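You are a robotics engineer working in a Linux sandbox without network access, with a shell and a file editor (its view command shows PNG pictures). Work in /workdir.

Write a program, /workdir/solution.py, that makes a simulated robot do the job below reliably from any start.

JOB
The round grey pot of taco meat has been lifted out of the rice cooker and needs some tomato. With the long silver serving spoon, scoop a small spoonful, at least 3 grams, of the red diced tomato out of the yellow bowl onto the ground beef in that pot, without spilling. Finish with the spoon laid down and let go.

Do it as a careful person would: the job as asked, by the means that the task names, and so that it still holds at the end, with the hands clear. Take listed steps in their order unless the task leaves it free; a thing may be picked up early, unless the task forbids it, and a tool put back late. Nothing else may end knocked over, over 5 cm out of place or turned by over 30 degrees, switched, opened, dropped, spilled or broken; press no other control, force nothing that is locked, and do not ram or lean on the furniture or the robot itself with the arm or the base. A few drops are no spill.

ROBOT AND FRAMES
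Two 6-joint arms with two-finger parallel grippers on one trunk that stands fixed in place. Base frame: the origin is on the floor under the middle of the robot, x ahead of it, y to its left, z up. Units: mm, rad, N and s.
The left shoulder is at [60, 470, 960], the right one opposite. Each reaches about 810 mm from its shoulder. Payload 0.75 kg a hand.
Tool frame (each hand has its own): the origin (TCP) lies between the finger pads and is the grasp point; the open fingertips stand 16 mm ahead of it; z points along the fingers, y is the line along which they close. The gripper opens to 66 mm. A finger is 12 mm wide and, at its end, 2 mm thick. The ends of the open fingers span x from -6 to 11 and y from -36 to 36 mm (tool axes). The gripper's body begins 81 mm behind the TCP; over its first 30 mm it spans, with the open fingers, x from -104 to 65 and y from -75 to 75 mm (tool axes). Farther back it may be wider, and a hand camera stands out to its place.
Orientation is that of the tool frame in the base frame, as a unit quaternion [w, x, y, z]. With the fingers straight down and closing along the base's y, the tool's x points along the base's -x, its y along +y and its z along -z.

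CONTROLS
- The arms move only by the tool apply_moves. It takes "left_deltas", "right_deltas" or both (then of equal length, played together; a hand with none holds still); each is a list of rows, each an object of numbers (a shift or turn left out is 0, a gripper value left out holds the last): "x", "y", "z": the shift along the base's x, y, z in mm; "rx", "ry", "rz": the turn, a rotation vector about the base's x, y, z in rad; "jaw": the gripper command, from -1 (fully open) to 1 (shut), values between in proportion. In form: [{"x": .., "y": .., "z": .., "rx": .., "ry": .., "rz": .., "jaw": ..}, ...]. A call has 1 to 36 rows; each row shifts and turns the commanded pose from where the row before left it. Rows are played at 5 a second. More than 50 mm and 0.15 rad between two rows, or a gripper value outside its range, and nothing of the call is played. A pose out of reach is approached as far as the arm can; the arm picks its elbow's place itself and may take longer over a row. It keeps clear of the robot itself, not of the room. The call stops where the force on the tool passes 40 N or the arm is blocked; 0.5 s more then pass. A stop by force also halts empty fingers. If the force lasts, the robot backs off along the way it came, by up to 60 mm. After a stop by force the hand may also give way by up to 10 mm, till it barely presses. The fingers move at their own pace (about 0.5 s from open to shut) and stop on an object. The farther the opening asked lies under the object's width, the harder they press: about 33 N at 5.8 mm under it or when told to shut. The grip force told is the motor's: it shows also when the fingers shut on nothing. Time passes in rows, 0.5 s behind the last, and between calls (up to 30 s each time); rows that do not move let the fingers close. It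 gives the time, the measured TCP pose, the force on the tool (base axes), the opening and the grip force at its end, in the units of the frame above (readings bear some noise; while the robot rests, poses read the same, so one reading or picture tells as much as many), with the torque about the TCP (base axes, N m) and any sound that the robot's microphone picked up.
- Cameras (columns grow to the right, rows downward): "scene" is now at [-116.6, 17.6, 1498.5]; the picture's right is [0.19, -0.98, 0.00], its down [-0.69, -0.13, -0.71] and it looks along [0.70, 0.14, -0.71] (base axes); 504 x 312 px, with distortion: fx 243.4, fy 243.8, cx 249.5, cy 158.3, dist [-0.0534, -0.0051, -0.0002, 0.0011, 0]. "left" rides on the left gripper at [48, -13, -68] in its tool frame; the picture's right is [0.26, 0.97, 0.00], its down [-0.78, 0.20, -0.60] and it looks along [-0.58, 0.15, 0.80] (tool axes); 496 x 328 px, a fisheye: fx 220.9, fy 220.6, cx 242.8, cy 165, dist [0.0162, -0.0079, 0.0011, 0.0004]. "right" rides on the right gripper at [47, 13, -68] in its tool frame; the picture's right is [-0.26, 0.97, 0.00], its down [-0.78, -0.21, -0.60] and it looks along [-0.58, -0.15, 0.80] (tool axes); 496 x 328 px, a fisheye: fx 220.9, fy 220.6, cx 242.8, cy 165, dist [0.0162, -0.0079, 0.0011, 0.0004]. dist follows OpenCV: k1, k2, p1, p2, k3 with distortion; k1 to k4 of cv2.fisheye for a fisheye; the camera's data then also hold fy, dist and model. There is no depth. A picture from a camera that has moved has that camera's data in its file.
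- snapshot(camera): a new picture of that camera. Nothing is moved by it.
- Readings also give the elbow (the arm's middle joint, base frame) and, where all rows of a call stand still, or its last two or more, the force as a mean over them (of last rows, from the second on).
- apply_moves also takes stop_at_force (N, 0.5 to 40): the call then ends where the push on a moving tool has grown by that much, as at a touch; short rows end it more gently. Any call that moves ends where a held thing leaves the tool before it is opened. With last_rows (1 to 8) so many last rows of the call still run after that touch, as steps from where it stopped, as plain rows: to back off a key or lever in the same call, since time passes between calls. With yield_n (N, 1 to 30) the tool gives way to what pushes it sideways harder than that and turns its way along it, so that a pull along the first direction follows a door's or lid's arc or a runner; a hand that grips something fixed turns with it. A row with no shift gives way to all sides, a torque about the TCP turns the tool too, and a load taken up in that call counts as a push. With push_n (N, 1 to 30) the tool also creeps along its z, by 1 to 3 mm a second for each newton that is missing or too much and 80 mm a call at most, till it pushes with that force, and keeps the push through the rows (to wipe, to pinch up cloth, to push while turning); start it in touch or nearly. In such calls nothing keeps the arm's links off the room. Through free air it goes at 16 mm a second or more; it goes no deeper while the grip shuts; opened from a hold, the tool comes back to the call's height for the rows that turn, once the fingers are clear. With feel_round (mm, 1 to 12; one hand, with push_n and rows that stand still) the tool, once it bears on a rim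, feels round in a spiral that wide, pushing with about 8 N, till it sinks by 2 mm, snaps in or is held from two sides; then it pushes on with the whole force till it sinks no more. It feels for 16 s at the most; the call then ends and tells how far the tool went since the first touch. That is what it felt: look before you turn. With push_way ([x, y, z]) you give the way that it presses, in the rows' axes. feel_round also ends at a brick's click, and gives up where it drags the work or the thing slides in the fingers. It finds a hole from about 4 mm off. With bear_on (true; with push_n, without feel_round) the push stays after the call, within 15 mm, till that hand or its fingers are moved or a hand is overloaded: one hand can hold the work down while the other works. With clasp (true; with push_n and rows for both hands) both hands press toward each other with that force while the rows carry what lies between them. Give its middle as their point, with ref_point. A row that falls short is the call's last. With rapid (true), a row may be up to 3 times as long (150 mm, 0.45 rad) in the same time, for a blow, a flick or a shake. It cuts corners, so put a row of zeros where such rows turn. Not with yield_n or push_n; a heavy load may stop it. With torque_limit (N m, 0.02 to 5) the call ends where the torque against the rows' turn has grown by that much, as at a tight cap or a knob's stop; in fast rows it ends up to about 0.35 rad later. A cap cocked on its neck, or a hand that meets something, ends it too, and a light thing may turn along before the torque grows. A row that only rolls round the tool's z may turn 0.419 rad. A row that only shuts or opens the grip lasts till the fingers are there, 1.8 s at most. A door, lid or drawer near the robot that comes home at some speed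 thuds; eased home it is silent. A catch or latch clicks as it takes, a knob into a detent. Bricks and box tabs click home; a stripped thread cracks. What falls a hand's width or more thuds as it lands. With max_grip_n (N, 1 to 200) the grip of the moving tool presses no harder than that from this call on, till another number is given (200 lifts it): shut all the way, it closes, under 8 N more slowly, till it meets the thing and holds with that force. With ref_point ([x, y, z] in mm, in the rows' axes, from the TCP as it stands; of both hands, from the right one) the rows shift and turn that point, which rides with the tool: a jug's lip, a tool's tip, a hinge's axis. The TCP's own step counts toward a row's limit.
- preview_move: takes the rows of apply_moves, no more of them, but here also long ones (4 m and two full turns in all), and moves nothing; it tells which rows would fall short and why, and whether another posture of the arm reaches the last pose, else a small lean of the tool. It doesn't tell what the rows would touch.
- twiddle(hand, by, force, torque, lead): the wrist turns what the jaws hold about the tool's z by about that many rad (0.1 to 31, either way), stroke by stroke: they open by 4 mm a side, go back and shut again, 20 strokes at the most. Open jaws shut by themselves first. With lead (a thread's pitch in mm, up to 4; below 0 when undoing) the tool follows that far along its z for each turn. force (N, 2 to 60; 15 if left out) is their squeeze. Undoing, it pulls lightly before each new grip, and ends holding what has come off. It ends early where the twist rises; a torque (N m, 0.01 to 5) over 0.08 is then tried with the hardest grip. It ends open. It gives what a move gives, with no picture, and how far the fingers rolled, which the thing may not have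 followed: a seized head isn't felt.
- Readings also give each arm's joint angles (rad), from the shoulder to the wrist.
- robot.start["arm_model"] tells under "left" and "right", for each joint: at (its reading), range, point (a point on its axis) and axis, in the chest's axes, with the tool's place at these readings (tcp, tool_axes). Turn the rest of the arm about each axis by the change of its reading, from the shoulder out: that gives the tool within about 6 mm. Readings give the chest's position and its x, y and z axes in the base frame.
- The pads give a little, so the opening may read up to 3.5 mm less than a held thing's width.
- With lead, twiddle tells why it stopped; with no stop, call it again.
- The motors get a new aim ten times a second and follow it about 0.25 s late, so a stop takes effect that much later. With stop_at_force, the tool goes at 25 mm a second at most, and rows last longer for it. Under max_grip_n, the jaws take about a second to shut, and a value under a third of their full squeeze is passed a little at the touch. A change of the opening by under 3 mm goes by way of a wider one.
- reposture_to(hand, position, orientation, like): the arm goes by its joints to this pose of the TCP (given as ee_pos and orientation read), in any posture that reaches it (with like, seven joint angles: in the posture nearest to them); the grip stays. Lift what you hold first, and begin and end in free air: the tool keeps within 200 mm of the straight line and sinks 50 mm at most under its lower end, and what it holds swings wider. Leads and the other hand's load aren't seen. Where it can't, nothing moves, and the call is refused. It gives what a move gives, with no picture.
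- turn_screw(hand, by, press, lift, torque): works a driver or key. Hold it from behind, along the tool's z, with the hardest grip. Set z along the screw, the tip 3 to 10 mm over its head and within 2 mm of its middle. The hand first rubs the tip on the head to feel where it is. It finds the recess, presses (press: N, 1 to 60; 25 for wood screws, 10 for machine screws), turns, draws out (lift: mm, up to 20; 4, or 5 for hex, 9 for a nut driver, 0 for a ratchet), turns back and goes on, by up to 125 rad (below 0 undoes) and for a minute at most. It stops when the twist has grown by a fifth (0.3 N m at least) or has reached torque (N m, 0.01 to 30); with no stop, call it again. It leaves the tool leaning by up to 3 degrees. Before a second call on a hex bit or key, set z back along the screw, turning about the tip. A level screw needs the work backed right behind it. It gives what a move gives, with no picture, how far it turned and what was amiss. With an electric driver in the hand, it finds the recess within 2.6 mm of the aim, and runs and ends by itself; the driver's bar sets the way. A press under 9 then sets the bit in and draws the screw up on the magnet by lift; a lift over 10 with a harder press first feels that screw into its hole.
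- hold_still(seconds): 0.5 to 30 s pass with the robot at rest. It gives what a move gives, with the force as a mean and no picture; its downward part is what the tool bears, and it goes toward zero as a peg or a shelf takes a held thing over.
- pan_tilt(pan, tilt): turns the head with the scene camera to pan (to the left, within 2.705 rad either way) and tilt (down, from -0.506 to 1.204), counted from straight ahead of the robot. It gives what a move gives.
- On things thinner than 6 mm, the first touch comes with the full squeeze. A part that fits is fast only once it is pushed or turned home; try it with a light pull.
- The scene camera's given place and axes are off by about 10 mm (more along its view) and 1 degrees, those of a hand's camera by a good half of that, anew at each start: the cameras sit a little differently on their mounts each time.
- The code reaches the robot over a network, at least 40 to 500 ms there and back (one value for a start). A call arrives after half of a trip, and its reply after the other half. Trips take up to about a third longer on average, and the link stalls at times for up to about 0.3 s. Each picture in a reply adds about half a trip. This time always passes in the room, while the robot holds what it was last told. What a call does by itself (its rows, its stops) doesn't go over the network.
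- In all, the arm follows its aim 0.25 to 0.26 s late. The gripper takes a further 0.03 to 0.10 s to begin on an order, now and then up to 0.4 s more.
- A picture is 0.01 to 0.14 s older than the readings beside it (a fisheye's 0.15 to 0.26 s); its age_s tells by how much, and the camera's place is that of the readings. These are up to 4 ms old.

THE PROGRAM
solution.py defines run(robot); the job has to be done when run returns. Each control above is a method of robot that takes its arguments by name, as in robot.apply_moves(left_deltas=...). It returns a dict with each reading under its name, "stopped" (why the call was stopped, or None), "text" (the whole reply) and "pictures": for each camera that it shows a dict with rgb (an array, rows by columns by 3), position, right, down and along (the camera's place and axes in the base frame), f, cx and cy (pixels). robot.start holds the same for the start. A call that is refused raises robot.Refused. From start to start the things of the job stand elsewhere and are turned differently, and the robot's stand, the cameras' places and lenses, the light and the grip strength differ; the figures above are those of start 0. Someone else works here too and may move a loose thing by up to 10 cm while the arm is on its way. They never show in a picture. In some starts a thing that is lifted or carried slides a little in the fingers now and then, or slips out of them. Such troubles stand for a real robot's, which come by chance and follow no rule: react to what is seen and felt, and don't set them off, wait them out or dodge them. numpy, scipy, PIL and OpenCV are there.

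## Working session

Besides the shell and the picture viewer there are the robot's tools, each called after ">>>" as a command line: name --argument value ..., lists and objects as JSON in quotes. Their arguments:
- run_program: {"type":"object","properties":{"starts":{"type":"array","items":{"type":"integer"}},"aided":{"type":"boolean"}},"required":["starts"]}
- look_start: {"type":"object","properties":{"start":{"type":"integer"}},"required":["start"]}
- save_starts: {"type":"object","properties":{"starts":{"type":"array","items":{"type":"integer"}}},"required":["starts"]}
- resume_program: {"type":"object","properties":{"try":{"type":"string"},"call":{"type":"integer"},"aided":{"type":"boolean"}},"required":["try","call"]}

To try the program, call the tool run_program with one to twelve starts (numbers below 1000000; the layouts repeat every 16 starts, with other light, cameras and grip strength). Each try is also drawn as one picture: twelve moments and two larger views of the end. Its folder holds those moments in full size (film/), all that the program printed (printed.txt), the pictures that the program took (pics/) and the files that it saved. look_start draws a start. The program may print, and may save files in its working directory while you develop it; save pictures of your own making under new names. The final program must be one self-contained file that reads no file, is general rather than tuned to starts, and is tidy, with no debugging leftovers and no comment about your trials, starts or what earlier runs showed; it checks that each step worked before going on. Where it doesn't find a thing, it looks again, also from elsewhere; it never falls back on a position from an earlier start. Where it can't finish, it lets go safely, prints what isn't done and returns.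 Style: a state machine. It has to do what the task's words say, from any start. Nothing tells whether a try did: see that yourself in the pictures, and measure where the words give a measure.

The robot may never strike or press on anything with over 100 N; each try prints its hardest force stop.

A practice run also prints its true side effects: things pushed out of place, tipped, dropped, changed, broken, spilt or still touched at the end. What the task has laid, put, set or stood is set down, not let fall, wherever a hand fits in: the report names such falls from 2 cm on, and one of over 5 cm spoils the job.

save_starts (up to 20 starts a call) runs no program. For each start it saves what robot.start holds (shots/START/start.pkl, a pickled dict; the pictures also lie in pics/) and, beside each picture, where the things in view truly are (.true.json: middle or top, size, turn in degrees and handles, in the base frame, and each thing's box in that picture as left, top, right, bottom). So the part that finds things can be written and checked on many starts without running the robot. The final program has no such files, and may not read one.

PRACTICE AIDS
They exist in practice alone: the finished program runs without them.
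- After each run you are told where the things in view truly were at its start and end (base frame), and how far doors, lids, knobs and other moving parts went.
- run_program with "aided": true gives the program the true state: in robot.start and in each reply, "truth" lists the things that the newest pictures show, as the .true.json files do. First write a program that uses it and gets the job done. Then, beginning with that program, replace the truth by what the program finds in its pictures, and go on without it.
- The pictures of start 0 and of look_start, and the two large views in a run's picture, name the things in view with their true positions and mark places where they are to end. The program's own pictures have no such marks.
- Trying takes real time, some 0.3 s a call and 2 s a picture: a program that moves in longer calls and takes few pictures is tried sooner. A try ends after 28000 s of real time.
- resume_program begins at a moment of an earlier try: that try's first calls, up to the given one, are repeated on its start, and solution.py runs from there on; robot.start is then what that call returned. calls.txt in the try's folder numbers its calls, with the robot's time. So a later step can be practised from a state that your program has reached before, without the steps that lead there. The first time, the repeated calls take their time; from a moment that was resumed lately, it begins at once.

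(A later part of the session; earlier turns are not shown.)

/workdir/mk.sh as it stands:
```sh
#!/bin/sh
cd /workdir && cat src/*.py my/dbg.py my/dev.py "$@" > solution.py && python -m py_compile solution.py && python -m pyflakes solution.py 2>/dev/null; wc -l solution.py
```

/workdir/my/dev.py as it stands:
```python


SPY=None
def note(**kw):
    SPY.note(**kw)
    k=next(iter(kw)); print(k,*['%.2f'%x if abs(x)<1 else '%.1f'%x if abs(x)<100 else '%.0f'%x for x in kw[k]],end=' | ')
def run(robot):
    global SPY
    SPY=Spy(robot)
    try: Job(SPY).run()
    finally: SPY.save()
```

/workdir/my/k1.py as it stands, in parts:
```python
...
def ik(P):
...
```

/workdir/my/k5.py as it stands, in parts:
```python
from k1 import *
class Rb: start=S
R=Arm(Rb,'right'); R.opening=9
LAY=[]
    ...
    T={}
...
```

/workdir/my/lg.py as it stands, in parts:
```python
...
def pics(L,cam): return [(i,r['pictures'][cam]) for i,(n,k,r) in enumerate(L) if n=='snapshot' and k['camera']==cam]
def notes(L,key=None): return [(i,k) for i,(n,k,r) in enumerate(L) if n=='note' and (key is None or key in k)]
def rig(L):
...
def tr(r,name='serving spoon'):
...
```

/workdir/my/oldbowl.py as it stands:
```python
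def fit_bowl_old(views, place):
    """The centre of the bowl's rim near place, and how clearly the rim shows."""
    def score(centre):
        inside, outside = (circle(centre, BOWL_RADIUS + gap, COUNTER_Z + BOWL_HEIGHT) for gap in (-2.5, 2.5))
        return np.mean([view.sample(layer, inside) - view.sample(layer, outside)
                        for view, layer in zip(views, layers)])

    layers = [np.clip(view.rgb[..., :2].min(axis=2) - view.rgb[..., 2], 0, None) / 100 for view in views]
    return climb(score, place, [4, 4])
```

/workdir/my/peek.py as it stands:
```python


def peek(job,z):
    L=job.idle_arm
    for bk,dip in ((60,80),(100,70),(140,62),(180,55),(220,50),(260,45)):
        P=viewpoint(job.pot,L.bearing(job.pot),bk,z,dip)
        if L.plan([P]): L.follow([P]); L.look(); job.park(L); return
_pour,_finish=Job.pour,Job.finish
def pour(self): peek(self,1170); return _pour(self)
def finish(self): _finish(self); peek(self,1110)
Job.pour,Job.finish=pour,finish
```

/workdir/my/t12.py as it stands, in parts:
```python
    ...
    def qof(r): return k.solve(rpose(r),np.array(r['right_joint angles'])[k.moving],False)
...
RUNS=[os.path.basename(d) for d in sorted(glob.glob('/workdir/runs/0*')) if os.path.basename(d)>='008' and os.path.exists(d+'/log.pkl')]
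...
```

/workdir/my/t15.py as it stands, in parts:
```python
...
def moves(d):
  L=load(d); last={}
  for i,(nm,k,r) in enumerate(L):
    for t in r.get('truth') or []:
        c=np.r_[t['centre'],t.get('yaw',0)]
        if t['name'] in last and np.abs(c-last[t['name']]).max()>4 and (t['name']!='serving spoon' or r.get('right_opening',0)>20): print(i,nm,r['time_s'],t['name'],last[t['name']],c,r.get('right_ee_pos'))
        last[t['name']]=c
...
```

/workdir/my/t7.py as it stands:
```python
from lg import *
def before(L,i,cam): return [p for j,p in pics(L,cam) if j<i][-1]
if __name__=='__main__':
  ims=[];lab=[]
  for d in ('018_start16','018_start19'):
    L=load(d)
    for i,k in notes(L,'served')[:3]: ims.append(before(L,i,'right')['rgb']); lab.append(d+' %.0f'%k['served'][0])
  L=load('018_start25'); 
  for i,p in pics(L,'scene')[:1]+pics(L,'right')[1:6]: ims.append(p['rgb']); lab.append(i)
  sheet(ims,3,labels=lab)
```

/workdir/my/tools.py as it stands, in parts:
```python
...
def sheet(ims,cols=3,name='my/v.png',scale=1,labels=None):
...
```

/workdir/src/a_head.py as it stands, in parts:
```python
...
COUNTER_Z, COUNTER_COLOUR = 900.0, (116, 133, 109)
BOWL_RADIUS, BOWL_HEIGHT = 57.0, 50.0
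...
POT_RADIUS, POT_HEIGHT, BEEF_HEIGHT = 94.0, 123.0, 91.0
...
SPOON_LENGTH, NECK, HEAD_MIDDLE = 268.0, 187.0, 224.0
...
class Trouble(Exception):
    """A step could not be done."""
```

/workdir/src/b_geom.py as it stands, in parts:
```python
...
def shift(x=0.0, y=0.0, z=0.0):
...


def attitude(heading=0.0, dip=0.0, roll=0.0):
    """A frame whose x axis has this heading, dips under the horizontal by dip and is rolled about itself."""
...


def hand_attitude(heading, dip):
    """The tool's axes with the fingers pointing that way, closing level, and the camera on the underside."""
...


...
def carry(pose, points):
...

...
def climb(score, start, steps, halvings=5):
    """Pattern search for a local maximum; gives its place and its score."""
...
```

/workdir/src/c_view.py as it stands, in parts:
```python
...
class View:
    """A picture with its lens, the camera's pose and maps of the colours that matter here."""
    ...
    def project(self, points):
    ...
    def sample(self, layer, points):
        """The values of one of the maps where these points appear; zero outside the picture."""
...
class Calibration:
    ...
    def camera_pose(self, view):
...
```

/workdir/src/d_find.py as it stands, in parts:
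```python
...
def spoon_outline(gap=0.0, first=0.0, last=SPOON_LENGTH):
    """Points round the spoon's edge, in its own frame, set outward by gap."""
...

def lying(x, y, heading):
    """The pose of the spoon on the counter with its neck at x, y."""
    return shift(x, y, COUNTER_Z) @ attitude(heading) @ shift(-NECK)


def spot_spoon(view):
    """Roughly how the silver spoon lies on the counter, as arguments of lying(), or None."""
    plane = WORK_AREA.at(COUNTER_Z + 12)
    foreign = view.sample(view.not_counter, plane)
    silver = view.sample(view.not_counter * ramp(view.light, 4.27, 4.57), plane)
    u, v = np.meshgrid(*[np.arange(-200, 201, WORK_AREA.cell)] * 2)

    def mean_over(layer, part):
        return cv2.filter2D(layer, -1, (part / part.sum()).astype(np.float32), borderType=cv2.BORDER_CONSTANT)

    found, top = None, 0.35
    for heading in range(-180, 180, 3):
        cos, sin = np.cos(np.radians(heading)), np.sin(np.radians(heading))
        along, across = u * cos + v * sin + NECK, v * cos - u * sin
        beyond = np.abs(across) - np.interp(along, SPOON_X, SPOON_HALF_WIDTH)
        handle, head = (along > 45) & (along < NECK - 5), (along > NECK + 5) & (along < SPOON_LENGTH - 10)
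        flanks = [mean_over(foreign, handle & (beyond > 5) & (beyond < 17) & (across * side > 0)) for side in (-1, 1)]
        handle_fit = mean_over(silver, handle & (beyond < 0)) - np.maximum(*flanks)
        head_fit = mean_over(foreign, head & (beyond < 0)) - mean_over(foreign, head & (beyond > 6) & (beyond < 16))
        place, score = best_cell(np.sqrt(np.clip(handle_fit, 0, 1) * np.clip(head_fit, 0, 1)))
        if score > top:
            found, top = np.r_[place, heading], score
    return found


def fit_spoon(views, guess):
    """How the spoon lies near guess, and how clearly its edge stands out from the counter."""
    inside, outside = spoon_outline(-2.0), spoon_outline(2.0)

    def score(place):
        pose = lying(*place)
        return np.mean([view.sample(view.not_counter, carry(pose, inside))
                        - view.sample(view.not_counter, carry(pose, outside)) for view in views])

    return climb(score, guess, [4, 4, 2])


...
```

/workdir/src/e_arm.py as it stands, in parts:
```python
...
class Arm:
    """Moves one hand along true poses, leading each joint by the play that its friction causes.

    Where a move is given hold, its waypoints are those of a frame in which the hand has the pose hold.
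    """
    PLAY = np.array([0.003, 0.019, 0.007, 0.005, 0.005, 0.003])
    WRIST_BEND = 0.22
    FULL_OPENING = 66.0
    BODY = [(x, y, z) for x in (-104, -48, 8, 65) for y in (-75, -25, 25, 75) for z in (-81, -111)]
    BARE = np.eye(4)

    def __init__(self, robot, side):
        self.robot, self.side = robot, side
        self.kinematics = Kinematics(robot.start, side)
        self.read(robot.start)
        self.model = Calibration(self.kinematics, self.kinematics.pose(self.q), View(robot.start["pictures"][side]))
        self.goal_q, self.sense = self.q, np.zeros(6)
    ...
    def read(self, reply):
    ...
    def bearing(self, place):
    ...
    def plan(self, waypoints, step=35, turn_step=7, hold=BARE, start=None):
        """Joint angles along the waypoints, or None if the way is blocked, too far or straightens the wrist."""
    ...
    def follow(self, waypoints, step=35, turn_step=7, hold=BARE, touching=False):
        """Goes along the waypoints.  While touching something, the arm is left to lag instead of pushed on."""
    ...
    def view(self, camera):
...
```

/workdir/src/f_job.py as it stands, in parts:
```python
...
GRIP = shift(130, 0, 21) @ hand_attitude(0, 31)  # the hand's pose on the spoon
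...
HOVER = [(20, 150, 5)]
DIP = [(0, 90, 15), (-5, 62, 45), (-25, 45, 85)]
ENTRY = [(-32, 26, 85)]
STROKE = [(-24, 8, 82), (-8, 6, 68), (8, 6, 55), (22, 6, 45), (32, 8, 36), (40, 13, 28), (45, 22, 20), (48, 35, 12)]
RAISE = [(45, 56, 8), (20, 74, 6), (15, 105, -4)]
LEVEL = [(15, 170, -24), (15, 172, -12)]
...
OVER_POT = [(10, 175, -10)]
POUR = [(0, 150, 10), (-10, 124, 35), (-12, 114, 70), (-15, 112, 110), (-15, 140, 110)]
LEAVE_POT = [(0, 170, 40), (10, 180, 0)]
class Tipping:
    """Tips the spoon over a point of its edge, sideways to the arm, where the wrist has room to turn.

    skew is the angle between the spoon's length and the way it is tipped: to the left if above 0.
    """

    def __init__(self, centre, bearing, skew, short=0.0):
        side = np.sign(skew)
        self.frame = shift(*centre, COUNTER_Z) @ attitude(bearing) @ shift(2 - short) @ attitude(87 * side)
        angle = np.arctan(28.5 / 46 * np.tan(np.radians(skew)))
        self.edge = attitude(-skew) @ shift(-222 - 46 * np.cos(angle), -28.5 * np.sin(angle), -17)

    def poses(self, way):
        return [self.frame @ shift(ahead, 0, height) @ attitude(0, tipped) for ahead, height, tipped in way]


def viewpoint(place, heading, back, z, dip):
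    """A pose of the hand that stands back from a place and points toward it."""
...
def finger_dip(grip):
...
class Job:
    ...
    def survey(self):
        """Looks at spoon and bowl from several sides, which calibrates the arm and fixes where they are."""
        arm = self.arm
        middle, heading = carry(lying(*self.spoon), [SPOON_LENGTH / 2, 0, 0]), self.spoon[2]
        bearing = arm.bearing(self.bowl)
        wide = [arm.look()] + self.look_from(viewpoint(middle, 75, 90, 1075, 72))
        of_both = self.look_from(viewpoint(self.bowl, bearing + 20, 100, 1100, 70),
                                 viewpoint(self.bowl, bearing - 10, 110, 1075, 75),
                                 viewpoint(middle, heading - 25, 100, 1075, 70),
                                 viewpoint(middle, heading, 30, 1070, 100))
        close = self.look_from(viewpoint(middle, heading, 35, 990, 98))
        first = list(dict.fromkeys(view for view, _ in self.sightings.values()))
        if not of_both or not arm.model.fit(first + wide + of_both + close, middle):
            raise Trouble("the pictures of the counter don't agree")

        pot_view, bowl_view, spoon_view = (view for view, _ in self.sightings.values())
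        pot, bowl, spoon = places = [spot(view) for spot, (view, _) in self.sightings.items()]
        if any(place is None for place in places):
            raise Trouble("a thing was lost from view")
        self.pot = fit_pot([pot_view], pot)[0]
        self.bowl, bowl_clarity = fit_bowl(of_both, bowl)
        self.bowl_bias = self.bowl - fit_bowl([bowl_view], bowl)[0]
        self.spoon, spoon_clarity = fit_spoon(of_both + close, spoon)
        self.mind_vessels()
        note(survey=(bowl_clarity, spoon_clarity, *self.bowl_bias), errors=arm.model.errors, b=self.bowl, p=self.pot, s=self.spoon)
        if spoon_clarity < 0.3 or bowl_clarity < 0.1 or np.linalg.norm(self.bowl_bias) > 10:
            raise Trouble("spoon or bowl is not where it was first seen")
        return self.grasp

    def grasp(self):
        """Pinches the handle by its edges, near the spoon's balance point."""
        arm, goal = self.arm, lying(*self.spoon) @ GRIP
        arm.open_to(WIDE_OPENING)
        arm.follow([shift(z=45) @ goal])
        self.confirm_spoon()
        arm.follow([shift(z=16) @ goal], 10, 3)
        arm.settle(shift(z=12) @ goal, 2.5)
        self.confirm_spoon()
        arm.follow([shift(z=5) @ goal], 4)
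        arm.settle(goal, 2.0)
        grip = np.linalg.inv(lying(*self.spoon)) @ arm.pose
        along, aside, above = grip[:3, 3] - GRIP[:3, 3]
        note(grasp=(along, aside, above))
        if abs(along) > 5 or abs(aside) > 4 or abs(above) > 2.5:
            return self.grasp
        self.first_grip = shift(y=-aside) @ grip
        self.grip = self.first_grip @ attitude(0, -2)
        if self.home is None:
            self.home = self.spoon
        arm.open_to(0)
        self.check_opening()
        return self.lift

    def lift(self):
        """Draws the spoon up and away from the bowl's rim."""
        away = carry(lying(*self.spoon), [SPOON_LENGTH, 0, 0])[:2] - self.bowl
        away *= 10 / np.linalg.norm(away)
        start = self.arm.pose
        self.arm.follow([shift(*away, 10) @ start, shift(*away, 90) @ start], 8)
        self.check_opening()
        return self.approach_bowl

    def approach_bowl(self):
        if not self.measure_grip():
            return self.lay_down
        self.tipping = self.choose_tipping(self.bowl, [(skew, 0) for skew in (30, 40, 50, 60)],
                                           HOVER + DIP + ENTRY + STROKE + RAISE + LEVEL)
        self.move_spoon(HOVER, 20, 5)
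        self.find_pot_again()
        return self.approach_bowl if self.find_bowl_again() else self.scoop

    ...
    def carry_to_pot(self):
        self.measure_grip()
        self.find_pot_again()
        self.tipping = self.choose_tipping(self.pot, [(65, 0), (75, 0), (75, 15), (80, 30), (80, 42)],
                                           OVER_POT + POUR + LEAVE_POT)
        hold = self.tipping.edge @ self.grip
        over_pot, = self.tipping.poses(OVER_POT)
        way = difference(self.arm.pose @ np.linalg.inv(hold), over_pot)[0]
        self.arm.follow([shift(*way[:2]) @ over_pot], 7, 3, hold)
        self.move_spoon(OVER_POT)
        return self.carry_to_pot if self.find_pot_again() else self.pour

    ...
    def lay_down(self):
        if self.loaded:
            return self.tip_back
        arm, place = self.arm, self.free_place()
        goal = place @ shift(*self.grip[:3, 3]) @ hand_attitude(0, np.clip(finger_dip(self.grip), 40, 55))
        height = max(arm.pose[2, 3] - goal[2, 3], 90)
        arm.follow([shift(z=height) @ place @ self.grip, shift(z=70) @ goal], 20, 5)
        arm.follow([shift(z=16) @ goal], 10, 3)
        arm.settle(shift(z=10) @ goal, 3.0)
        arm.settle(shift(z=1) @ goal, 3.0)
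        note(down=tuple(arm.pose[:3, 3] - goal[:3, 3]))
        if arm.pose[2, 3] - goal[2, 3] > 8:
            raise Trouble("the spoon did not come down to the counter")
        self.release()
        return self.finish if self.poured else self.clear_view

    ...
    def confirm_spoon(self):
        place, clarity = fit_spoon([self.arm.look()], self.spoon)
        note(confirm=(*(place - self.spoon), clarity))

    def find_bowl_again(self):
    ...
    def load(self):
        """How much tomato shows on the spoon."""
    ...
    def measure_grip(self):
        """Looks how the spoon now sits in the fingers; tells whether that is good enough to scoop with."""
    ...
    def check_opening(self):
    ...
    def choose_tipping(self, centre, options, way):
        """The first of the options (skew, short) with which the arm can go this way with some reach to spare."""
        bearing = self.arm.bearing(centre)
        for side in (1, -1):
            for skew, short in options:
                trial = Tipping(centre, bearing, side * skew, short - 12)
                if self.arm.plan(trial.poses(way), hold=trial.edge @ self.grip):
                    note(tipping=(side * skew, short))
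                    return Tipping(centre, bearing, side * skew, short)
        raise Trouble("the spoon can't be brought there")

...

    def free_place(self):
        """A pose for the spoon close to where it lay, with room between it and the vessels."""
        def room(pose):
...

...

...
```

View /workdir/my/v.png

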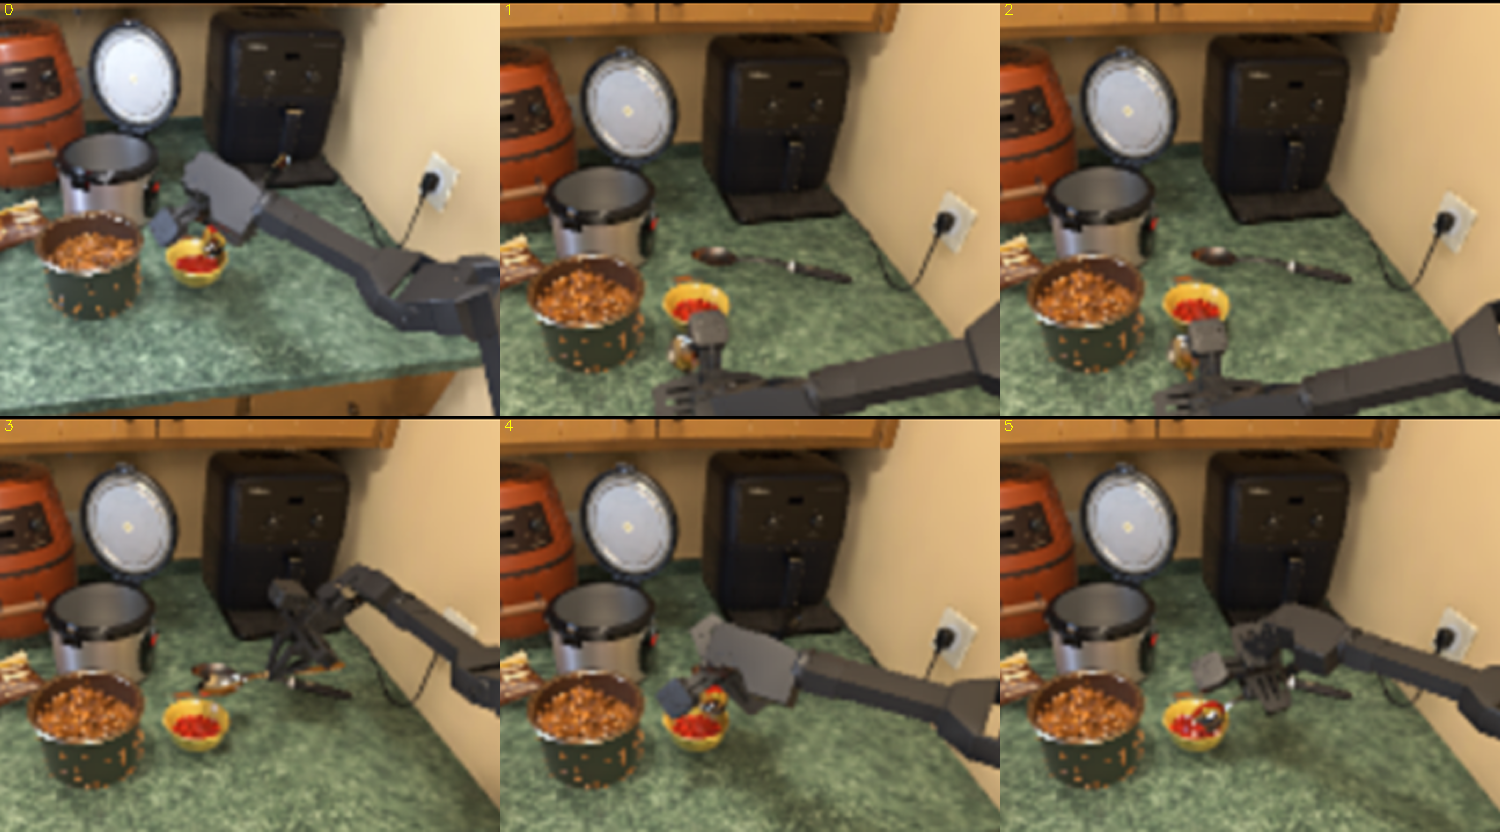

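```bash
cd /workdir/my && sed -i "s/print(i,nm,r\['time_s'\],t\['name'\]/print(i,nm,r.get('time_s'),t['name']/; s/for t in r.get('truth') or \[\]:\$/for t in [t for t in r.get('truth') or [] if t['name']!='taco shell']:/" t15.py && python t15.py 021_start19 021_start16 021_start25 | tail -n +6 && cat > t17.py <<'EOF'
from t7 import *
L=load('021_start19')
for i in list(range(160,186))+list(range(232,244)):
    n,k,r=L[i]; t=tr(r)
    if t and n=='apply_moves': print(i,r['time_s'],r['right_opening'],r['right_grip_force'],t['centre'],t['yaw'],t['tilt'],t['foot_top_z'],r['right_ee_pos'],r['right_joint angles'][4:])
P=dict(pics(L,'right')); I=[i for i in P if 170<i<186 or 225<i<246]; print(I)
L2=load('021_start16'); P2=pics(L2,'right')[7:10]
sheet([P[i]['rgb'] for i in I[:6]]+[p['rgb'] for i,p in P2],3,labels=I[:6]+[i for i,p in P2])
EOF
python t17.py
```

```text
166 hold_still 226.9 serving spoon [ 340. -119.  910.    0.] [ 367. -107.  911.    1.] [308.9, -118.8, 987.5]
193 apply_moves 266.8 serving spoon [ 367. -113.  920.    9.] [ 363. -110.  911.    8.] [333.6, -102.8, 922.4]
263 apply_moves 362.1 serving spoon [ 342. -114.  919.    9.] [ 335. -117.  910.   20.] [332.7, -105.4, 922.8]
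021_start16 
42:47s z23 th-0 p0 x130 z8 o8.6 | 65:70s z30 th9 p-3 x131 z8 o8.6 | 66:70s z25 th9 p-7 x131 z8 o8.6 | 
109:119s z20 th-0 p0 x133 z11 o8.9 | 133:143s z24 th9 p-8 x134 z11 o8.9 | 
176:190s z22 th-0 p0 x131 z9 o8.6 | 200:214s z24 th9 p-9 x132 z9 o8.9 | 
244:264s z20 th0 p-0 x131 z11 o8.6 | 268:288s z24 th9 p-7 x132 z11 o8.6 | 
021_start25 
42:60s z20 th-0 p2 x133 z11 o8.9 | 59:79s z159 th2 p-0 x137 z12 o8.9 | 65:89s z31 th9 p-3 x133 z12 o8.9 | 66:90s z23 th9 p-5 x133 z11 o8.9 | 
109:152s z23 th-0 p0 x132 z8 o8.9 | 128:173s z163 th2 p3 x136 z8 o8.9 | 132:181s z34 th9 p-3 x132 z9 o8.9 | 133:183s z24 th9 p-7 x133 z9 o8.9 | 
178:247s z23 th-0 p0 x132 z8 o8.5 | 201:276s z32 th9 p-3 x132 z8 o8.9 | 202:278s z24 th9 p-8 x132 z8 o8.9 | 
246:339s z19 th-0 p0 x131 z12 o8.5 | 270:370s z21 th9 p-7 x132 z11 o8.5 | 
162 222.4 30.1 0.1 [340.0, -119.0, 910.0] 0.0 3 [897.0, 923.0] [315.9, -115.8, 1066.5] [0.089, 1.817, 0.942]
165 225.6 30.1 0.1 [340.0, -119.0, 910.0] 0.0 3 [897.0, 923.0] [309.1, -118.6, 988.0] [0.033, 1.496, 0.92]
169 234.3 30.1 0.1 [367.0, -107.0, 911.0] 1.0 0 [900.0, 922.0] [308.1, -119.1, 988.0] [0.033, 1.491, 0.92]
170 237.2 30.1 0.1 [367.0, -107.0, 911.0] 1.0 0 [900.0, 922.0] [328.9, -100.7, 971.7] [-1.306, 1.026, 1.986]
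174 240.6 30.1 0.0 [367.0, -107.0, 911.0] 1.0 0 [900.0, 922.0] [328.3, -101.5, 942.4] [-1.36, 1.007, 2.103]
175 241.9 30.1 0.0 [367.0, -107.0, 911.0] 1.0 0 [900.0, 922.0] [328.4, -100.6, 938.2] [-1.367, 1.004, 2.115]
179 245.1 30.1 1.0 [367.0, -106.0, 911.0] 1.0 2 [899.0, 923.0] [328.5, -98.7, 934.7] [-1.377, 0.997, 2.133]
180 246.6 30.1 0.0 [367.0, -110.0, 911.0] 1.0 17 [892.0, 931.0] [328.9, -100.7, 924.1] [-1.379, 0.99, 2.159]
182 248.2 10.8 20.5 [367.0, -118.0, 911.0] 4.0 17 [892.0, 931.0] [328.5, -101.0, 923.2] [-1.375, 0.99, 2.152]
183 251.7 1.9 21.3 [361.0, -107.0, 1002.0] 9.0 91 [969.0, 1036.0] [324.8, -94.4, 1015.7] [-1.213, 1.1, 1.857]
185 255.3 1.9 21.8 [361.0, -105.0, 1078.0] 9.0 93 [1020.0, 1136.0] [326.6, -94.6, 1099.4] [-1.119, 1.222, 1.6]
232 324.6 29.7 0.1 [363.0, -110.0, 911.0] 8.0 17 [892.0, 931.0] [348.7, -92.0, 931.0] [-1.485, 0.862, 2.114]
233 326.0 29.7 0.0 [363.0, -110.0, 911.0] 8.0 17 [892.0, 931.0] [348.8, -92.5, 924.5] [-1.492, 0.86, 2.129]
235 327.6 8.8 21.0 [363.0, -110.0, 911.0] 8.0 17 [892.0, 931.0] [349.2, -93.1, 923.8] [-1.491, 0.86, 2.124]
236 331.1 8.8 21.2 [362.0, -102.0, 998.0] 4.0 21 [973.0, 1023.0] [350.7, -87.1, 1014.3] [-1.255, 0.956, 1.789]
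241 335.3 1.9 20.5 [420.0, -124.0, 1054.0] -14.0 91 [1018.0, 1091.0] [412.2, -112.1, 1073.0] [-1.089, 1.412, 1.702]
[172, 177, 230, 238]
```

View /workdir/my/v.png

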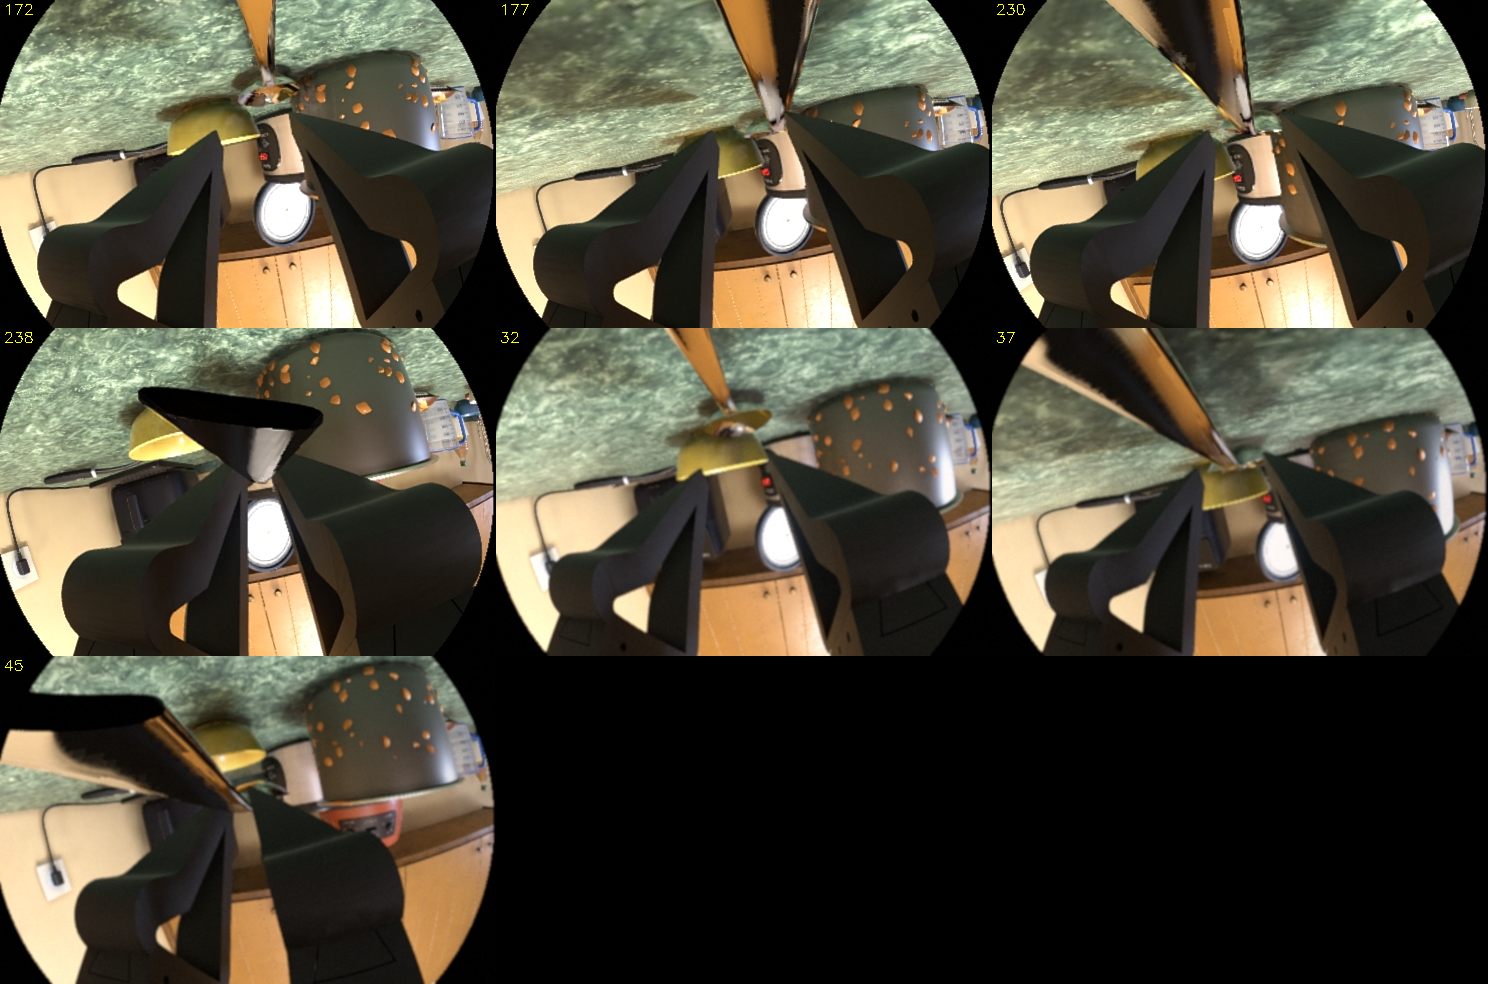

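```bash
cd /workdir/my
cat > t18.py <<'EOF'
from t12 import *
for d in RUNS:
    L=load(d); o=[]; was=False
    for i,(n,k,r) in enumerate(L):
        t=tr(r)
        if 'right_opening' in r and t:
            op=r['right_opening']
            if 1<op<14: was=True
            elif was: o.append(('fell' if op<1 else 'laid')+str([tr(x[2])['tilt'] for x in L[i:i+4] if tr(x[2])][-1])); was=False
    if o: print(d,*o)
def surveys(d):
    L=load(d); cal,qof,n=rig(L); out=[]
    for i,k in notes(L,'errors'):
        cal.errors=k['errors']; V=[]
        for j,p in [x for x in pics(L,'right') if x[0]<i][-6:]:
            v=View(p,qof(L[j-1][2])); v.pose=cal.camera_pose(v); V.append(v)
        out.append((V,k['s'],tr(L[j][2])))
    return out
def rolled(x,y,h,roll): return lying(x,y,h)@shift(z=18)@attitude(0,0,roll)@shift(z=-18)
def fit2(views,guess):
    inside, outside = spoon_outline(-2.0), spoon_outline(2.0)
    def score(place):
        pose = rolled(*place)
        return np.mean([view.sample(view.not_counter, carry(pose, inside))- view.sample(view.not_counter, carry(pose, outside)) for view in views])
    return [climb(lambda p:score([*p,r]), guess, [2, 2, 1],4) for r in range(-24,25,6)]
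if __name__=='__main__':
  for d in ('021_start19','021_start16','021_start25','016_start3','016_start8'):
    for V,s,t in surveys(d):
        F=fit2(V,s); print(d,t['tilt'],np.round([f[1]*100 for f in F]),6*np.argmax([f[1] for f in F])-24)
EOF
python t18.py
```

```text
009_start0 laid1
009_start3 laid1
010_start0 laid1
010_start3 laid1
010_start5 laid1 laid1 laid3 laid14 laid11 laid5 laid1 laid2
014_start1 laid3 laid1 laid1 laid3 laid1 laid1 laid1 laid2 laid1 laid1
014_start3 fell1
014_start6 fell3
015_start10 laid2 laid1 laid3 laid2 laid1 laid1
015_start3 laid2 fell4
015_start6 laid1 laid2 laid3 laid3 laid1 laid3
015_start8 laid1 fell3 laid3 fell7
016_start11 laid0 laid1
016_start3 laid3 laid2
016_start6 laid2 laid1
016_start8 laid1 laid0
018_start16 laid3 laid0 laid0 laid14 laid17
018_start19 laid3 laid1 laid1
021_start16 laid0 laid1 laid1 laid2
021_start19 laid2 laid3 laid17 laid1
021_start25 laid1 laid1 laid3 laid1
021_start19 0 [32. 36. 41. 46. 49. 47. 42. 37. 32.] 0
021_start19 2 [33. 37. 43. 47. 51. 50. 45. 41. 36.] 0
021_start19 0 [25. 29. 33. 37. 39. 39. 36. 32. 28.] 0
021_start19 17 [30. 34. 39. 44. 47. 49. 51. 50. 45.] 12
021_start16 0 [26. 30. 34. 39. 42. 41. 38. 34. 29.] 0
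021_start16 0 [25. 28. 31. 34. 37. 37. 35. 32. 28.] 6
021_start16 1 [25. 28. 32. 34. 37. 37. 34. 31. 27.] 6
021_start16 1 [25. 28. 31. 35. 37. 37. 34. 31. 27.] 0
021_start25 0 [23. 26. 31. 36. 38. 37. 33. 29. 25.] 0
021_start25 1 [24. 28. 30. 34. 38. 37. 33. 29. 25.] 0
021_start25 1 [19. 26. 28. 34. 38. 36. 33. 29. 24.] 0
021_start25 3 [21. 23. 26. 32. 36. 37. 34. 30. 27.] 6
016_start3 0 [33. 38. 43. 48. 50. 49. 45. 40. 34.] 0
016_start8 0 [27. 33. 39. 43. 48. 47. 42. 37. 33.] 0
```

```bash
cd /workdir && python - <<'EOF'
def sub(f,*pairs):
    s=open(f).read()
    for a,b in pairs:
        assert s.count(a)==1,(f,a,s.count(a)); s=s.replace(a,b)
    open(f,'w').write(s)
open('/workdir/my/ed.py','w').write('''def sub(f,*pairs):
    f='/workdir/'+f; s=open(f).read()
    for a,b in pairs:
        assert s.count(a)==1,(f,a,s.count(a)); s=s.replace(a,b)
    open(f,'w').write(s)
def span(f,a,b,new):
    f='/workdir/'+f; s=open(f).read(); i=s.index(a); j=s.index(b,i) if b else len(s); open(f,'w').write(s[:i]+new+s[j:])
''')
EOF
cd my && python - <<'EOF'
from ed import *
sub('src/d_find.py',('''def lying(x, y, heading):
    """The pose of the spoon on the counter with its neck at x, y."""
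    return shift(x, y, COUNTER_Z) @ attitude(heading) @ shift(-NECK)''','''def lying(x, y, heading, roll=0.0):
    """The pose of the spoon on the counter with its neck at x, y; it may rest rolled to one side."""
    return shift(x, y, COUNTER_Z + 18) @ attitude(heading, 0, roll) @ shift(-NECK, 0, -18)'''),
 ('np.r_[place, heading], score','np.r_[place, heading, 0], score'),('climb(score, guess, [4, 4, 2])','climb(score, guess, [4, 4, 2, 6])'))
sub('src/e_arm.py',('''BODY = [(x, y, z) for x in (-104, -48, 8, 65) for y in (-75, -25, 25, 75) for z in (-81, -111)]''',
 '''BODY = [(x, y * side, z) for x, y in ((-104, 30), (-35, 75), (35, 75), (65, 35)) for side in (-1, 1)
            for z in (-81, -111)]'''))
sub('src/f_job.py',
('''    skew is the angle between the spoon's length and the way it is tipped: to the left if above 0.
''','''    skew is the angle between the spoon's length and the way it is tipped; short draws it toward the arm.
'''),
('''        side = np.sign(skew)
''',''),('attitude(87 * side)','attitude(87)'),
('''        arm.follow([shift(z=45) @ goal])
''','''        arm.follow([shift(z=45) @ goal @ attitude(0, 25)])
'''),
('''arm, goal = self.arm, lying(*self.spoon) @ GRIP''','''arm, goal = self.arm, shift(z=0.1 * abs(self.spoon[3])) @ lying(*self.spoon) @ GRIP'''),
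('''grip[:3, 3] - GRIP[:3, 3]''','''grip[:3, 3] - (np.linalg.inv(lying(*self.spoon)) @ goal)[:3, 3]'''),
('self.home = self.spoon\n','self.home = self.spoon[:3]\n'),
('''shift(*away, 90) @ start], 8)
        self.check_opening()
''','''shift(*away, 135) @ start], 8)
        self.measure_grip()
        self.swing()
'''),
('''        if not self.measure_grip():
            return self.lay_down
        self.tipping = self.choose_tipping(self.bowl, [(skew, 0) for skew in (30''','''        self.tipping = self.choose_tipping(self.bowl, [(skew, 0) for skew in (30'''),
('[(65, 0), (75, 0), (75, 15), (80, 30), (80, 42)]','[(65, 0), (75, 0), (80, 20), (80, 40)]'),
('''        goal = place @ shift(*self.grip[:3, 3]) @ hand_attitude(0, np.clip(finger_dip(self.grip), 40, 55))
        height = max(arm.pose[2, 3] - goal[2, 3], 90)
        arm.follow([shift(z=height) @ place @ self.grip, shift(z=70) @ goal], 20, 5)
''','''        goal = place @ GRIP @ attitude(0, 1)
        self.swing()
        arm.follow([shift(z=150) @ goal, shift(z=60) @ goal], 20, 5)
'''),
('''        note(confirm=(*(place - self.spoon), clarity))
''','''        along, aside, _ = (np.linalg.inv(lying(*self.spoon)) @ lying(*place) @ GRIP - GRIP)[:3, 3]
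        note(confirm=(along, aside, *(place - self.spoon)[2:], clarity))
        if clarity < 0.15 or abs(aside) > 3.5:
            raise Trouble("the spoon has been moved")
'''),
('''    def free_place(self):''','''    def swing(self):
        """A pose from which the spoon can be turned either way without the wrist going straight."""
        shoulder = self.arm.kinematics.shoulder
        self.arm.follow([viewpoint(shoulder, self.arm.bearing(self.bowl), -470, 1115, 45)], 20, 5)

    def free_place(self):'''),
('note(survey=(bowl_clarity, spoon_clarity, *self.bowl_bias)','note(survey=(bowl_clarity, spoon_clarity, *self.bowl_bias, self.spoon[3])'),
)
span('src/f_job.py','        for side in (1, -1):\n            for skew','        raise Trouble("the spoon can','''        for skew, short in options:
            farther = Tipping(centre, bearing, skew, short - 12)
            if self.arm.plan(farther.poses(way), hold=farther.edge @ self.grip):
                note(tipping=(skew, short))
                return Tipping(centre, bearing, skew, short)
''')
EOF
cd .. && ./mk.sh my/peek.py && cd my && cat > k6.py <<'EOF'
from k5 import *
def chain(s,b,p,h=0,verbose=False):
    g=shift(*s,900)@attitude(h)@shift(-134)@GRIP; q=ik(shift(z=45)@g@attitude(0,25)); out=[]; grip=GRIP@attitude(0,-2)
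    R.keep_off=[(p,POT_RADIUS,POT_HEIGHT),(b,BOWL_RADIUS,BOWL_HEIGHT)]
    via=viewpoint(K.shoulder,R.bearing(b),-470,1115,45)
    def tip(c,opts,way):
        for sk,sh in opts:
            t=Tipping(c,R.bearing(c),sk,sh-12); Q=R.plan(t.poses(way),20,5,hold=t.edge@grip,start=q)
            if Q: return Q
    for name,f in [('grasp',lambda:R.plan([shift(z=16)@g,g,shift(z=135)@g],20,5,start=q)),('swing',lambda:R.plan([via],20,5,start=q)),
       ('scoop',lambda:tip(b,[(k,0) for k in (30,40,50,60)],HOVER+DIP+ENTRY+STROKE+RAISE+LEVEL)),('pour',lambda:tip(p,[(65, 0), (75, 0), (80, 20), (80, 40)],OVER_POT+POUR+LEAVE_POT)),
       ('back',lambda:R.plan([via,shift(z=150)@g,g],20,5,start=q))]:
        Q=None if q is None else f()
        if not Q: return 'FAIL '+name
        Q=np.array([q]+Q); q=Q[-1]; out.append(f"{name} w{Q[:,4].min():.2f} dq{np.abs(np.diff(Q,axis=0)).max():.2f}")
    return ' | '.join(out)
if __name__=='__main__':
    for s,b,p in LAY[:10]: print(s,chain(s,b,p))
    from collections import Counter
    rng=np.random.default_rng(0); C=Counter()
    for n in range(240):
        T=[x.copy() for x in LAY[n%16]]; w=n%3; a=rng.uniform(0,6.28); d=rng.uniform(20,100)*np.array([np.cos(a),np.sin(a)]); T[w]+=d; h=rng.uniform(-15,15) if w==0 else 0
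        o=carry(shift(*T[0],900)@attitude(h)@shift(-134),spoon_outline())[:,:2]
        if np.linalg.norm(T[1]-T[2])<155 or np.linalg.norm(o-T[1],axis=1).min()<55 or np.linalg.norm(o-T[2],axis=1).min()<96: continue
        r=chain(*T,h); C[w,r if 'FAIL' in r else 'ok']+=1
        if 'FAIL' in r: print(w,T,d,round(h),r)
    print(C)
EOF
python k6.py
```

```text
989 solution.py
[ 440. -143.] grasp w0.79 dq0.18 | swing w0.66 dq0.27 | scoop w0.73 dq0.23 | pour w0.61 dq0.13 | back w0.63 dq0.26
[ 340. -143.] grasp w0.93 dq0.15 | swing w0.68 dq0.28 | scoop w0.73 dq0.24 | pour w0.48 dq0.18 | back w0.61 dq0.27
[ 390. -143.] grasp w0.86 dq0.14 | swing w0.67 dq0.29 | scoop w0.73 dq0.23 | pour w0.57 dq0.13 | back w0.62 dq0.29
[ 340. -143.] grasp w0.93 dq0.15 | swing w0.68 dq0.28 | scoop w0.73 dq0.24 | pour w0.48 dq0.17 | back w0.61 dq0.27
[ 440. -193.] grasp w0.71 dq0.21 | swing w0.64 dq0.26 | scoop w0.73 dq0.23 | pour w0.66 dq0.12 | back w0.63 dq0.29
[ 440. -143.] grasp w0.79 dq0.18 | swing w0.66 dq0.27 | scoop w0.73 dq0.23 | pour w0.63 dq0.12 | back w0.63 dq0.26
[ 390. -193.] grasp w0.78 dq0.19 | swing w0.65 dq0.29 | scoop w0.73 dq0.24 | pour w0.49 dq0.17 | back w0.61 dq0.27
[ 340. -143.] grasp w0.93 dq0.15 | swing w0.68 dq0.28 | scoop w0.73 dq0.24 | pour w0.48 dq0.17 | back w0.61 dq0.27
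[ 340. -143.] grasp w0.93 dq0.15 | swing w0.68 dq0.28 | scoop w0.73 dq0.24 | pour w0.49 dq0.15 | back w0.61 dq0.27
[ 440. -143.] grasp w0.79 dq0.18 | swing w0.66 dq0.27 | scoop w0.73 dq0.23 | pour w0.71 dq0.12 | back w0.64 dq0.26
2 [array([ 440., -143.]), array([ 620., -180.]), array([662.14, 139.65])] [58.14 78.65] 0 FAIL pour
Counter({(2, 'ok'): 70, (0, 'ok'): 48, (1, 'ok'): 46, (2, 'FAIL pour'): 1})
```

>>> run_program --starts '[16,19,25]' --aided true

```text
start 16: the program ran to its end; ended at 143 s after 85 calls; force stops 0; side effects: none; picture: runs/022_start16/film.png
truly, at the start (base frame, mm): serving spoon middle [440.0, -143.0, 910.0], turned 0.0 degrees; tomato bowl middle [620.0, -180.0, 926.0], turned -90.0 degrees; inner pot middle [596.0, 17.0, 962.0], turned 12.0 degrees
truly, at the end (base frame, mm): serving spoon middle [438.0, -120.0, 910.0], turned 1.0 degrees; tomato bowl middle [620.0, -180.0, 926.0], turned -90.0 degrees; inner pot middle [596.0, 17.0, 962.0], turned 12.0 degrees; black air fryer plug middle [640.0, -638.0, 1062.0], turned 180.0 degrees; small bowl middle [670.0, 445.0, 920.0], turned -90.0 degrees
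truly, parts that move: packet drawer slides from 0 (shut) to 340 (open) mm: 0 at the start, 0 to 0 on the way, 0 at the end; linen drawer slides from 0 (shut) to 340 (open) mm: 0 at the start, 0 to 0 on the way, 0 at the end; lid release button slides from 0 (shut) to 4 (open) mm: -0 at the start, -0 to -0 on the way, -0 at the end; rice cooker lid turns from 0 (shut) to 91 (open) degrees: 91 at the start, 91 to 91 on the way, 91 at the end; cook button slides from 0 (shut) to 2 (open) mm: -0 at the start, -0 to -0 on the way, -0 at the end; warm button slides from 0 (shut) to 2 (open) mm: -0 at the start, -0 to -0 on the way, -0 at the end; black air fryer heat dial turns from 0 (shut) to 240 (open) degrees: 0 at the start, 0 to 0 on the way, 0 at the end
survey 0.38 0.42 -3.5 0.00 1.5 | confirm -3.5 1.0 -0.62 -2.2 0.45 | confirm 6.5 0.51 0.25 -6.0 0.32 | grasp 0.69 -0.63 -1.2 | grip 31.2 19.9 0.25 8.4 | tipping 30.0 0.00 | pot 0.00 0.00 | bowl -1.2 0.75 | grip 29.7 19.8 0.21 8.4 | grip 29.7 19.8 0.16 8.6 | load 1526 | grip 29.7 19.8 0.12 8.6 | pot 0.00 0.00 | tipping 65.0 0.00 | pot 0.00 0.00 | load 1449 | load 0.00 | down 1.0 -0.51 1.7 | served 1479 | Done: the tomato is on the beef and the spoon lies on the counter.

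start 19: the program ran to its end; ended at 169 s after 86 calls; force stops 0; side effects: none; picture: runs/022_start19/film.png
truly, at the start (base frame, mm): serving spoon middle [340.0, -143.0, 910.0], turned 0.0 degrees; tomato bowl middle [520.0, -180.0, 926.0], turned -90.0 degrees; inner pot middle [506.0, 5.0, 962.0], turned 175.0 degrees; cooking spoon middle [655.0, -365.0, 915.0], turned 68.0 degrees; lid release button middle [685.0, 30.0, 1028.0], slid to -0.0 (shut 0.0, open 4.0); black air fryer plug middle [540.0, -638.0, 1062.0], turned 180.0 degrees; linen drawer middle [446.0, -16.0, 742.0], slid to 0.0 (shut 0.0, open 340.0); packet drawer middle [446.0, -439.0, 742.0], slid to 0.0 (shut 0.0, open 340.0)
truly, at the end (base frame, mm): serving spoon middle [340.0, -119.0, 910.0], turned 0.0 degrees; tomato bowl middle [518.0, -178.0, 926.0], turned -89.0 degrees; inner pot middle [506.0, 5.0, 962.0], turned 175.0 degrees; black air fryer plug middle [540.0, -638.0, 1062.0], turned 180.0 degrees; small bowl middle [570.0, 445.0, 920.0], turned -90.0 degrees; cooking spoon middle [655.0, -365.0, 915.0], turned 68.0 degrees; taco shell middle [602.0, 573.0, 932.0], turned 4.0 degrees; packet drawer middle [446.0, -439.0, 742.0], slid to 0.0 (shut 0.0, open 340.0); utensil drawer middle [446.0, 406.0, 742.0], slid to 0.0 (shut 0.0, open 340.0)
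truly, parts that move: lid release button slides from 0 (shut) to 4 (open) mm: -0 at the start, -0 to -0 on the way, -0 at the end; linen drawer slides from 0 (shut) to 340 (open) mm: 0 at the start, 0 to 0 on the way, 0 at the end; packet drawer slides from 0 (shut) to 340 (open) mm: 0 at the start, 0 to 0 on the way, 0 at the end; utensil drawer slides from 0 (shut) to 340 (open) mm: 0 at the start, 0 to 0 on the way, 0 at the end; cook button slides from 0 (shut) to 2 (open) mm: -0 at the start, -0 to -0 on the way, -0 at the end; warm button slides from 0 (shut) to 2 (open) mm: -0 at the start, -0 to -0 on the way, -0 at the end; rice cooker lid turns from 0 (shut) to 91 (open) degrees: 91 at the start, 91 to 91 on the way, 91 at the end; black air fryer heat dial turns from 0 (shut) to 240 (open) degrees: 0 at the start, 0 to 0 on the way, 0 at the end
survey 0.36 0.49 -1.8 1.0 0.38 | confirm -2.3 0.05 -0.25 0.00 0.42 | confirm -1.7 1.1 0.25 -6.8 0.29 | grasp -0.36 0.90 0.68 | grip 17.9 20.7 0.35 8.8 | tipping 30.0 0.00 | pot 0.00 0.00 | bowl -0.50 0.50 | grip 21.6 21.0 0.50 8.8 | grip 44.6 22.5 0.09 8.8 | load 1688 | grip 21.4 22.0 0.32 8.8 | pot 0.00 0.00 | tipping 65.0 0.00 | pot 0.62 0.00 | load 2675 | load 0.00 | down 0.97 -0.41 2.1 | served 2278 | Done: the tomato is on the beef and the spoon lies on the counter.

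start 25: the program ran to its end; ended at 173 s after 86 calls; force stops 0; side effects: none; picture: runs/022_start25/film.png
truly, at the start (base frame, mm): serving spoon middle [440.0, -143.0, 910.0], turned 0.0 degrees; tomato bowl middle [620.0, -180.0, 926.0], turned -90.0 degrees; inner pot middle [604.0, 61.0, 962.0], turned 86.0 degrees
truly, at the end (base frame, mm): serving spoon middle [440.0, -117.0, 910.0], turned 1.0 degrees; tomato bowl middle [619.0, -179.0, 926.0], turned -90.0 degrees; inner pot middle [604.0, 61.0, 962.0], turned 86.0 degrees; black air fryer plug middle [640.0, -638.0, 1062.0], turned 180.0 degrees; small bowl middle [670.0, 445.0, 920.0], turned -90.0 degrees
truly, parts that move: linen drawer slides from 0 (shut) to 340 (open) mm: 0 at the start, 0 to 0 on the way, 0 at the end; packet drawer slides from 0 (shut) to 340 (open) mm: 0 at the start, 0 to 0 on the way, 0 at the end; lid release button slides from 0 (shut) to 4 (open) mm: -0 at the start, -0 to -0 on the way, -0 at the end; cook button slides from 0 (shut) to 2 (open) mm: -0 at the start, -0 to -0 on the way, -0 at the end; warm button slides from 0 (shut) to 2 (open) mm: -0 at the start, -0 to -0 on the way, -0 at the end; rice cooker lid turns from 0 (shut) to 91 (open) degrees: 91 at the start, 91 to 91 on the way, 91 at the end; utensil drawer slides from 0 (shut) to 340 (open) mm: 0 at the start, 0 to 0 on the way, 0 at the end
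survey 0.39 0.38 -3.8 0.00 -1.5 | confirm -2.5 1.5 -1.4 -1.1 0.42 | confirm 2.2 -0.22 -0.12 0.75 0.29 | grasp -0.60 -0.80 -0.40 | grip 26.3 20.4 0.24 8.5 | tipping 30.0 0.00 | pot -0.62 0.62 | bowl -1.2 0.25 | grip 28.3 20.5 0.30 8.5 | grip 28.3 20.5 0.28 8.5 | load 854 | grip 28.3 20.5 0.32 8.5 | pot -0.62 0.62 | tipping 65.0 0.00 | pot 0.00 0.62 | load 1116 | load 0.00 | down 0.19 0.18 3.5 | served 1338 | Done: the tomato is on the beef and the spoon lies on the counter.
```

```bash
cd /workdir/my && rm -rf src_old && cp -r ../src src_022 && cat > t19.py <<'EOF'
from t7 import *
ims=[];lab=[]
for d in sys.argv[1:]:
    L=load(d); cal,qof,n=rig(L)
    for i,k in notes(L,'load')[:1]:
        v=View(before(L,i,'scene')); v.pose=cal.camera_pose(v); u,w=v.project(k['head']).astype(int)
        ims.append(cv2.resize(before(L,i,'scene')['rgb'][w-20:w+62,u-62:u+62],None,fx=4,fy=4,interpolation=cv2.INTER_CUBIC)); lab.append(d+' %.0f'%k['load'][0])
    for i,p in pics(L,'left')[-2:]: ims.append(p['rgb']); lab.append(i)
sheet(ims,3,labels=lab)
EOF
python t19.py 022_start16 022_start19 022_start25; python t15.py 022_start16 022_start19 022_start25
```

```text
022_start16 
42:47s z20 th0 p-0 x130 z11 o8.4 | 90:122s z79 th1 p2 x129 z10 o8.4 | 
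022_start19 
42:57s z22 th-0 p2 x140 z9 o8.8 | 49:70s z167 th1 p4 x121 z7 o8.8 | 60:90s z72 th19 p-1 x124 z4 o9.0 | 62:96s z98 th-6 p6 x121 z9 o8.8 | 85:130s z186 th27 p8 x129 z-4 o8.8 | 93:148s z31 th1 p5 x139 z9 o8.8 | 94:150s z23 th1 p1 x140 z9 o8.8 | 
022_start25 
42:58s z20 th0 p1 x132 z11 o8.5 | 
```

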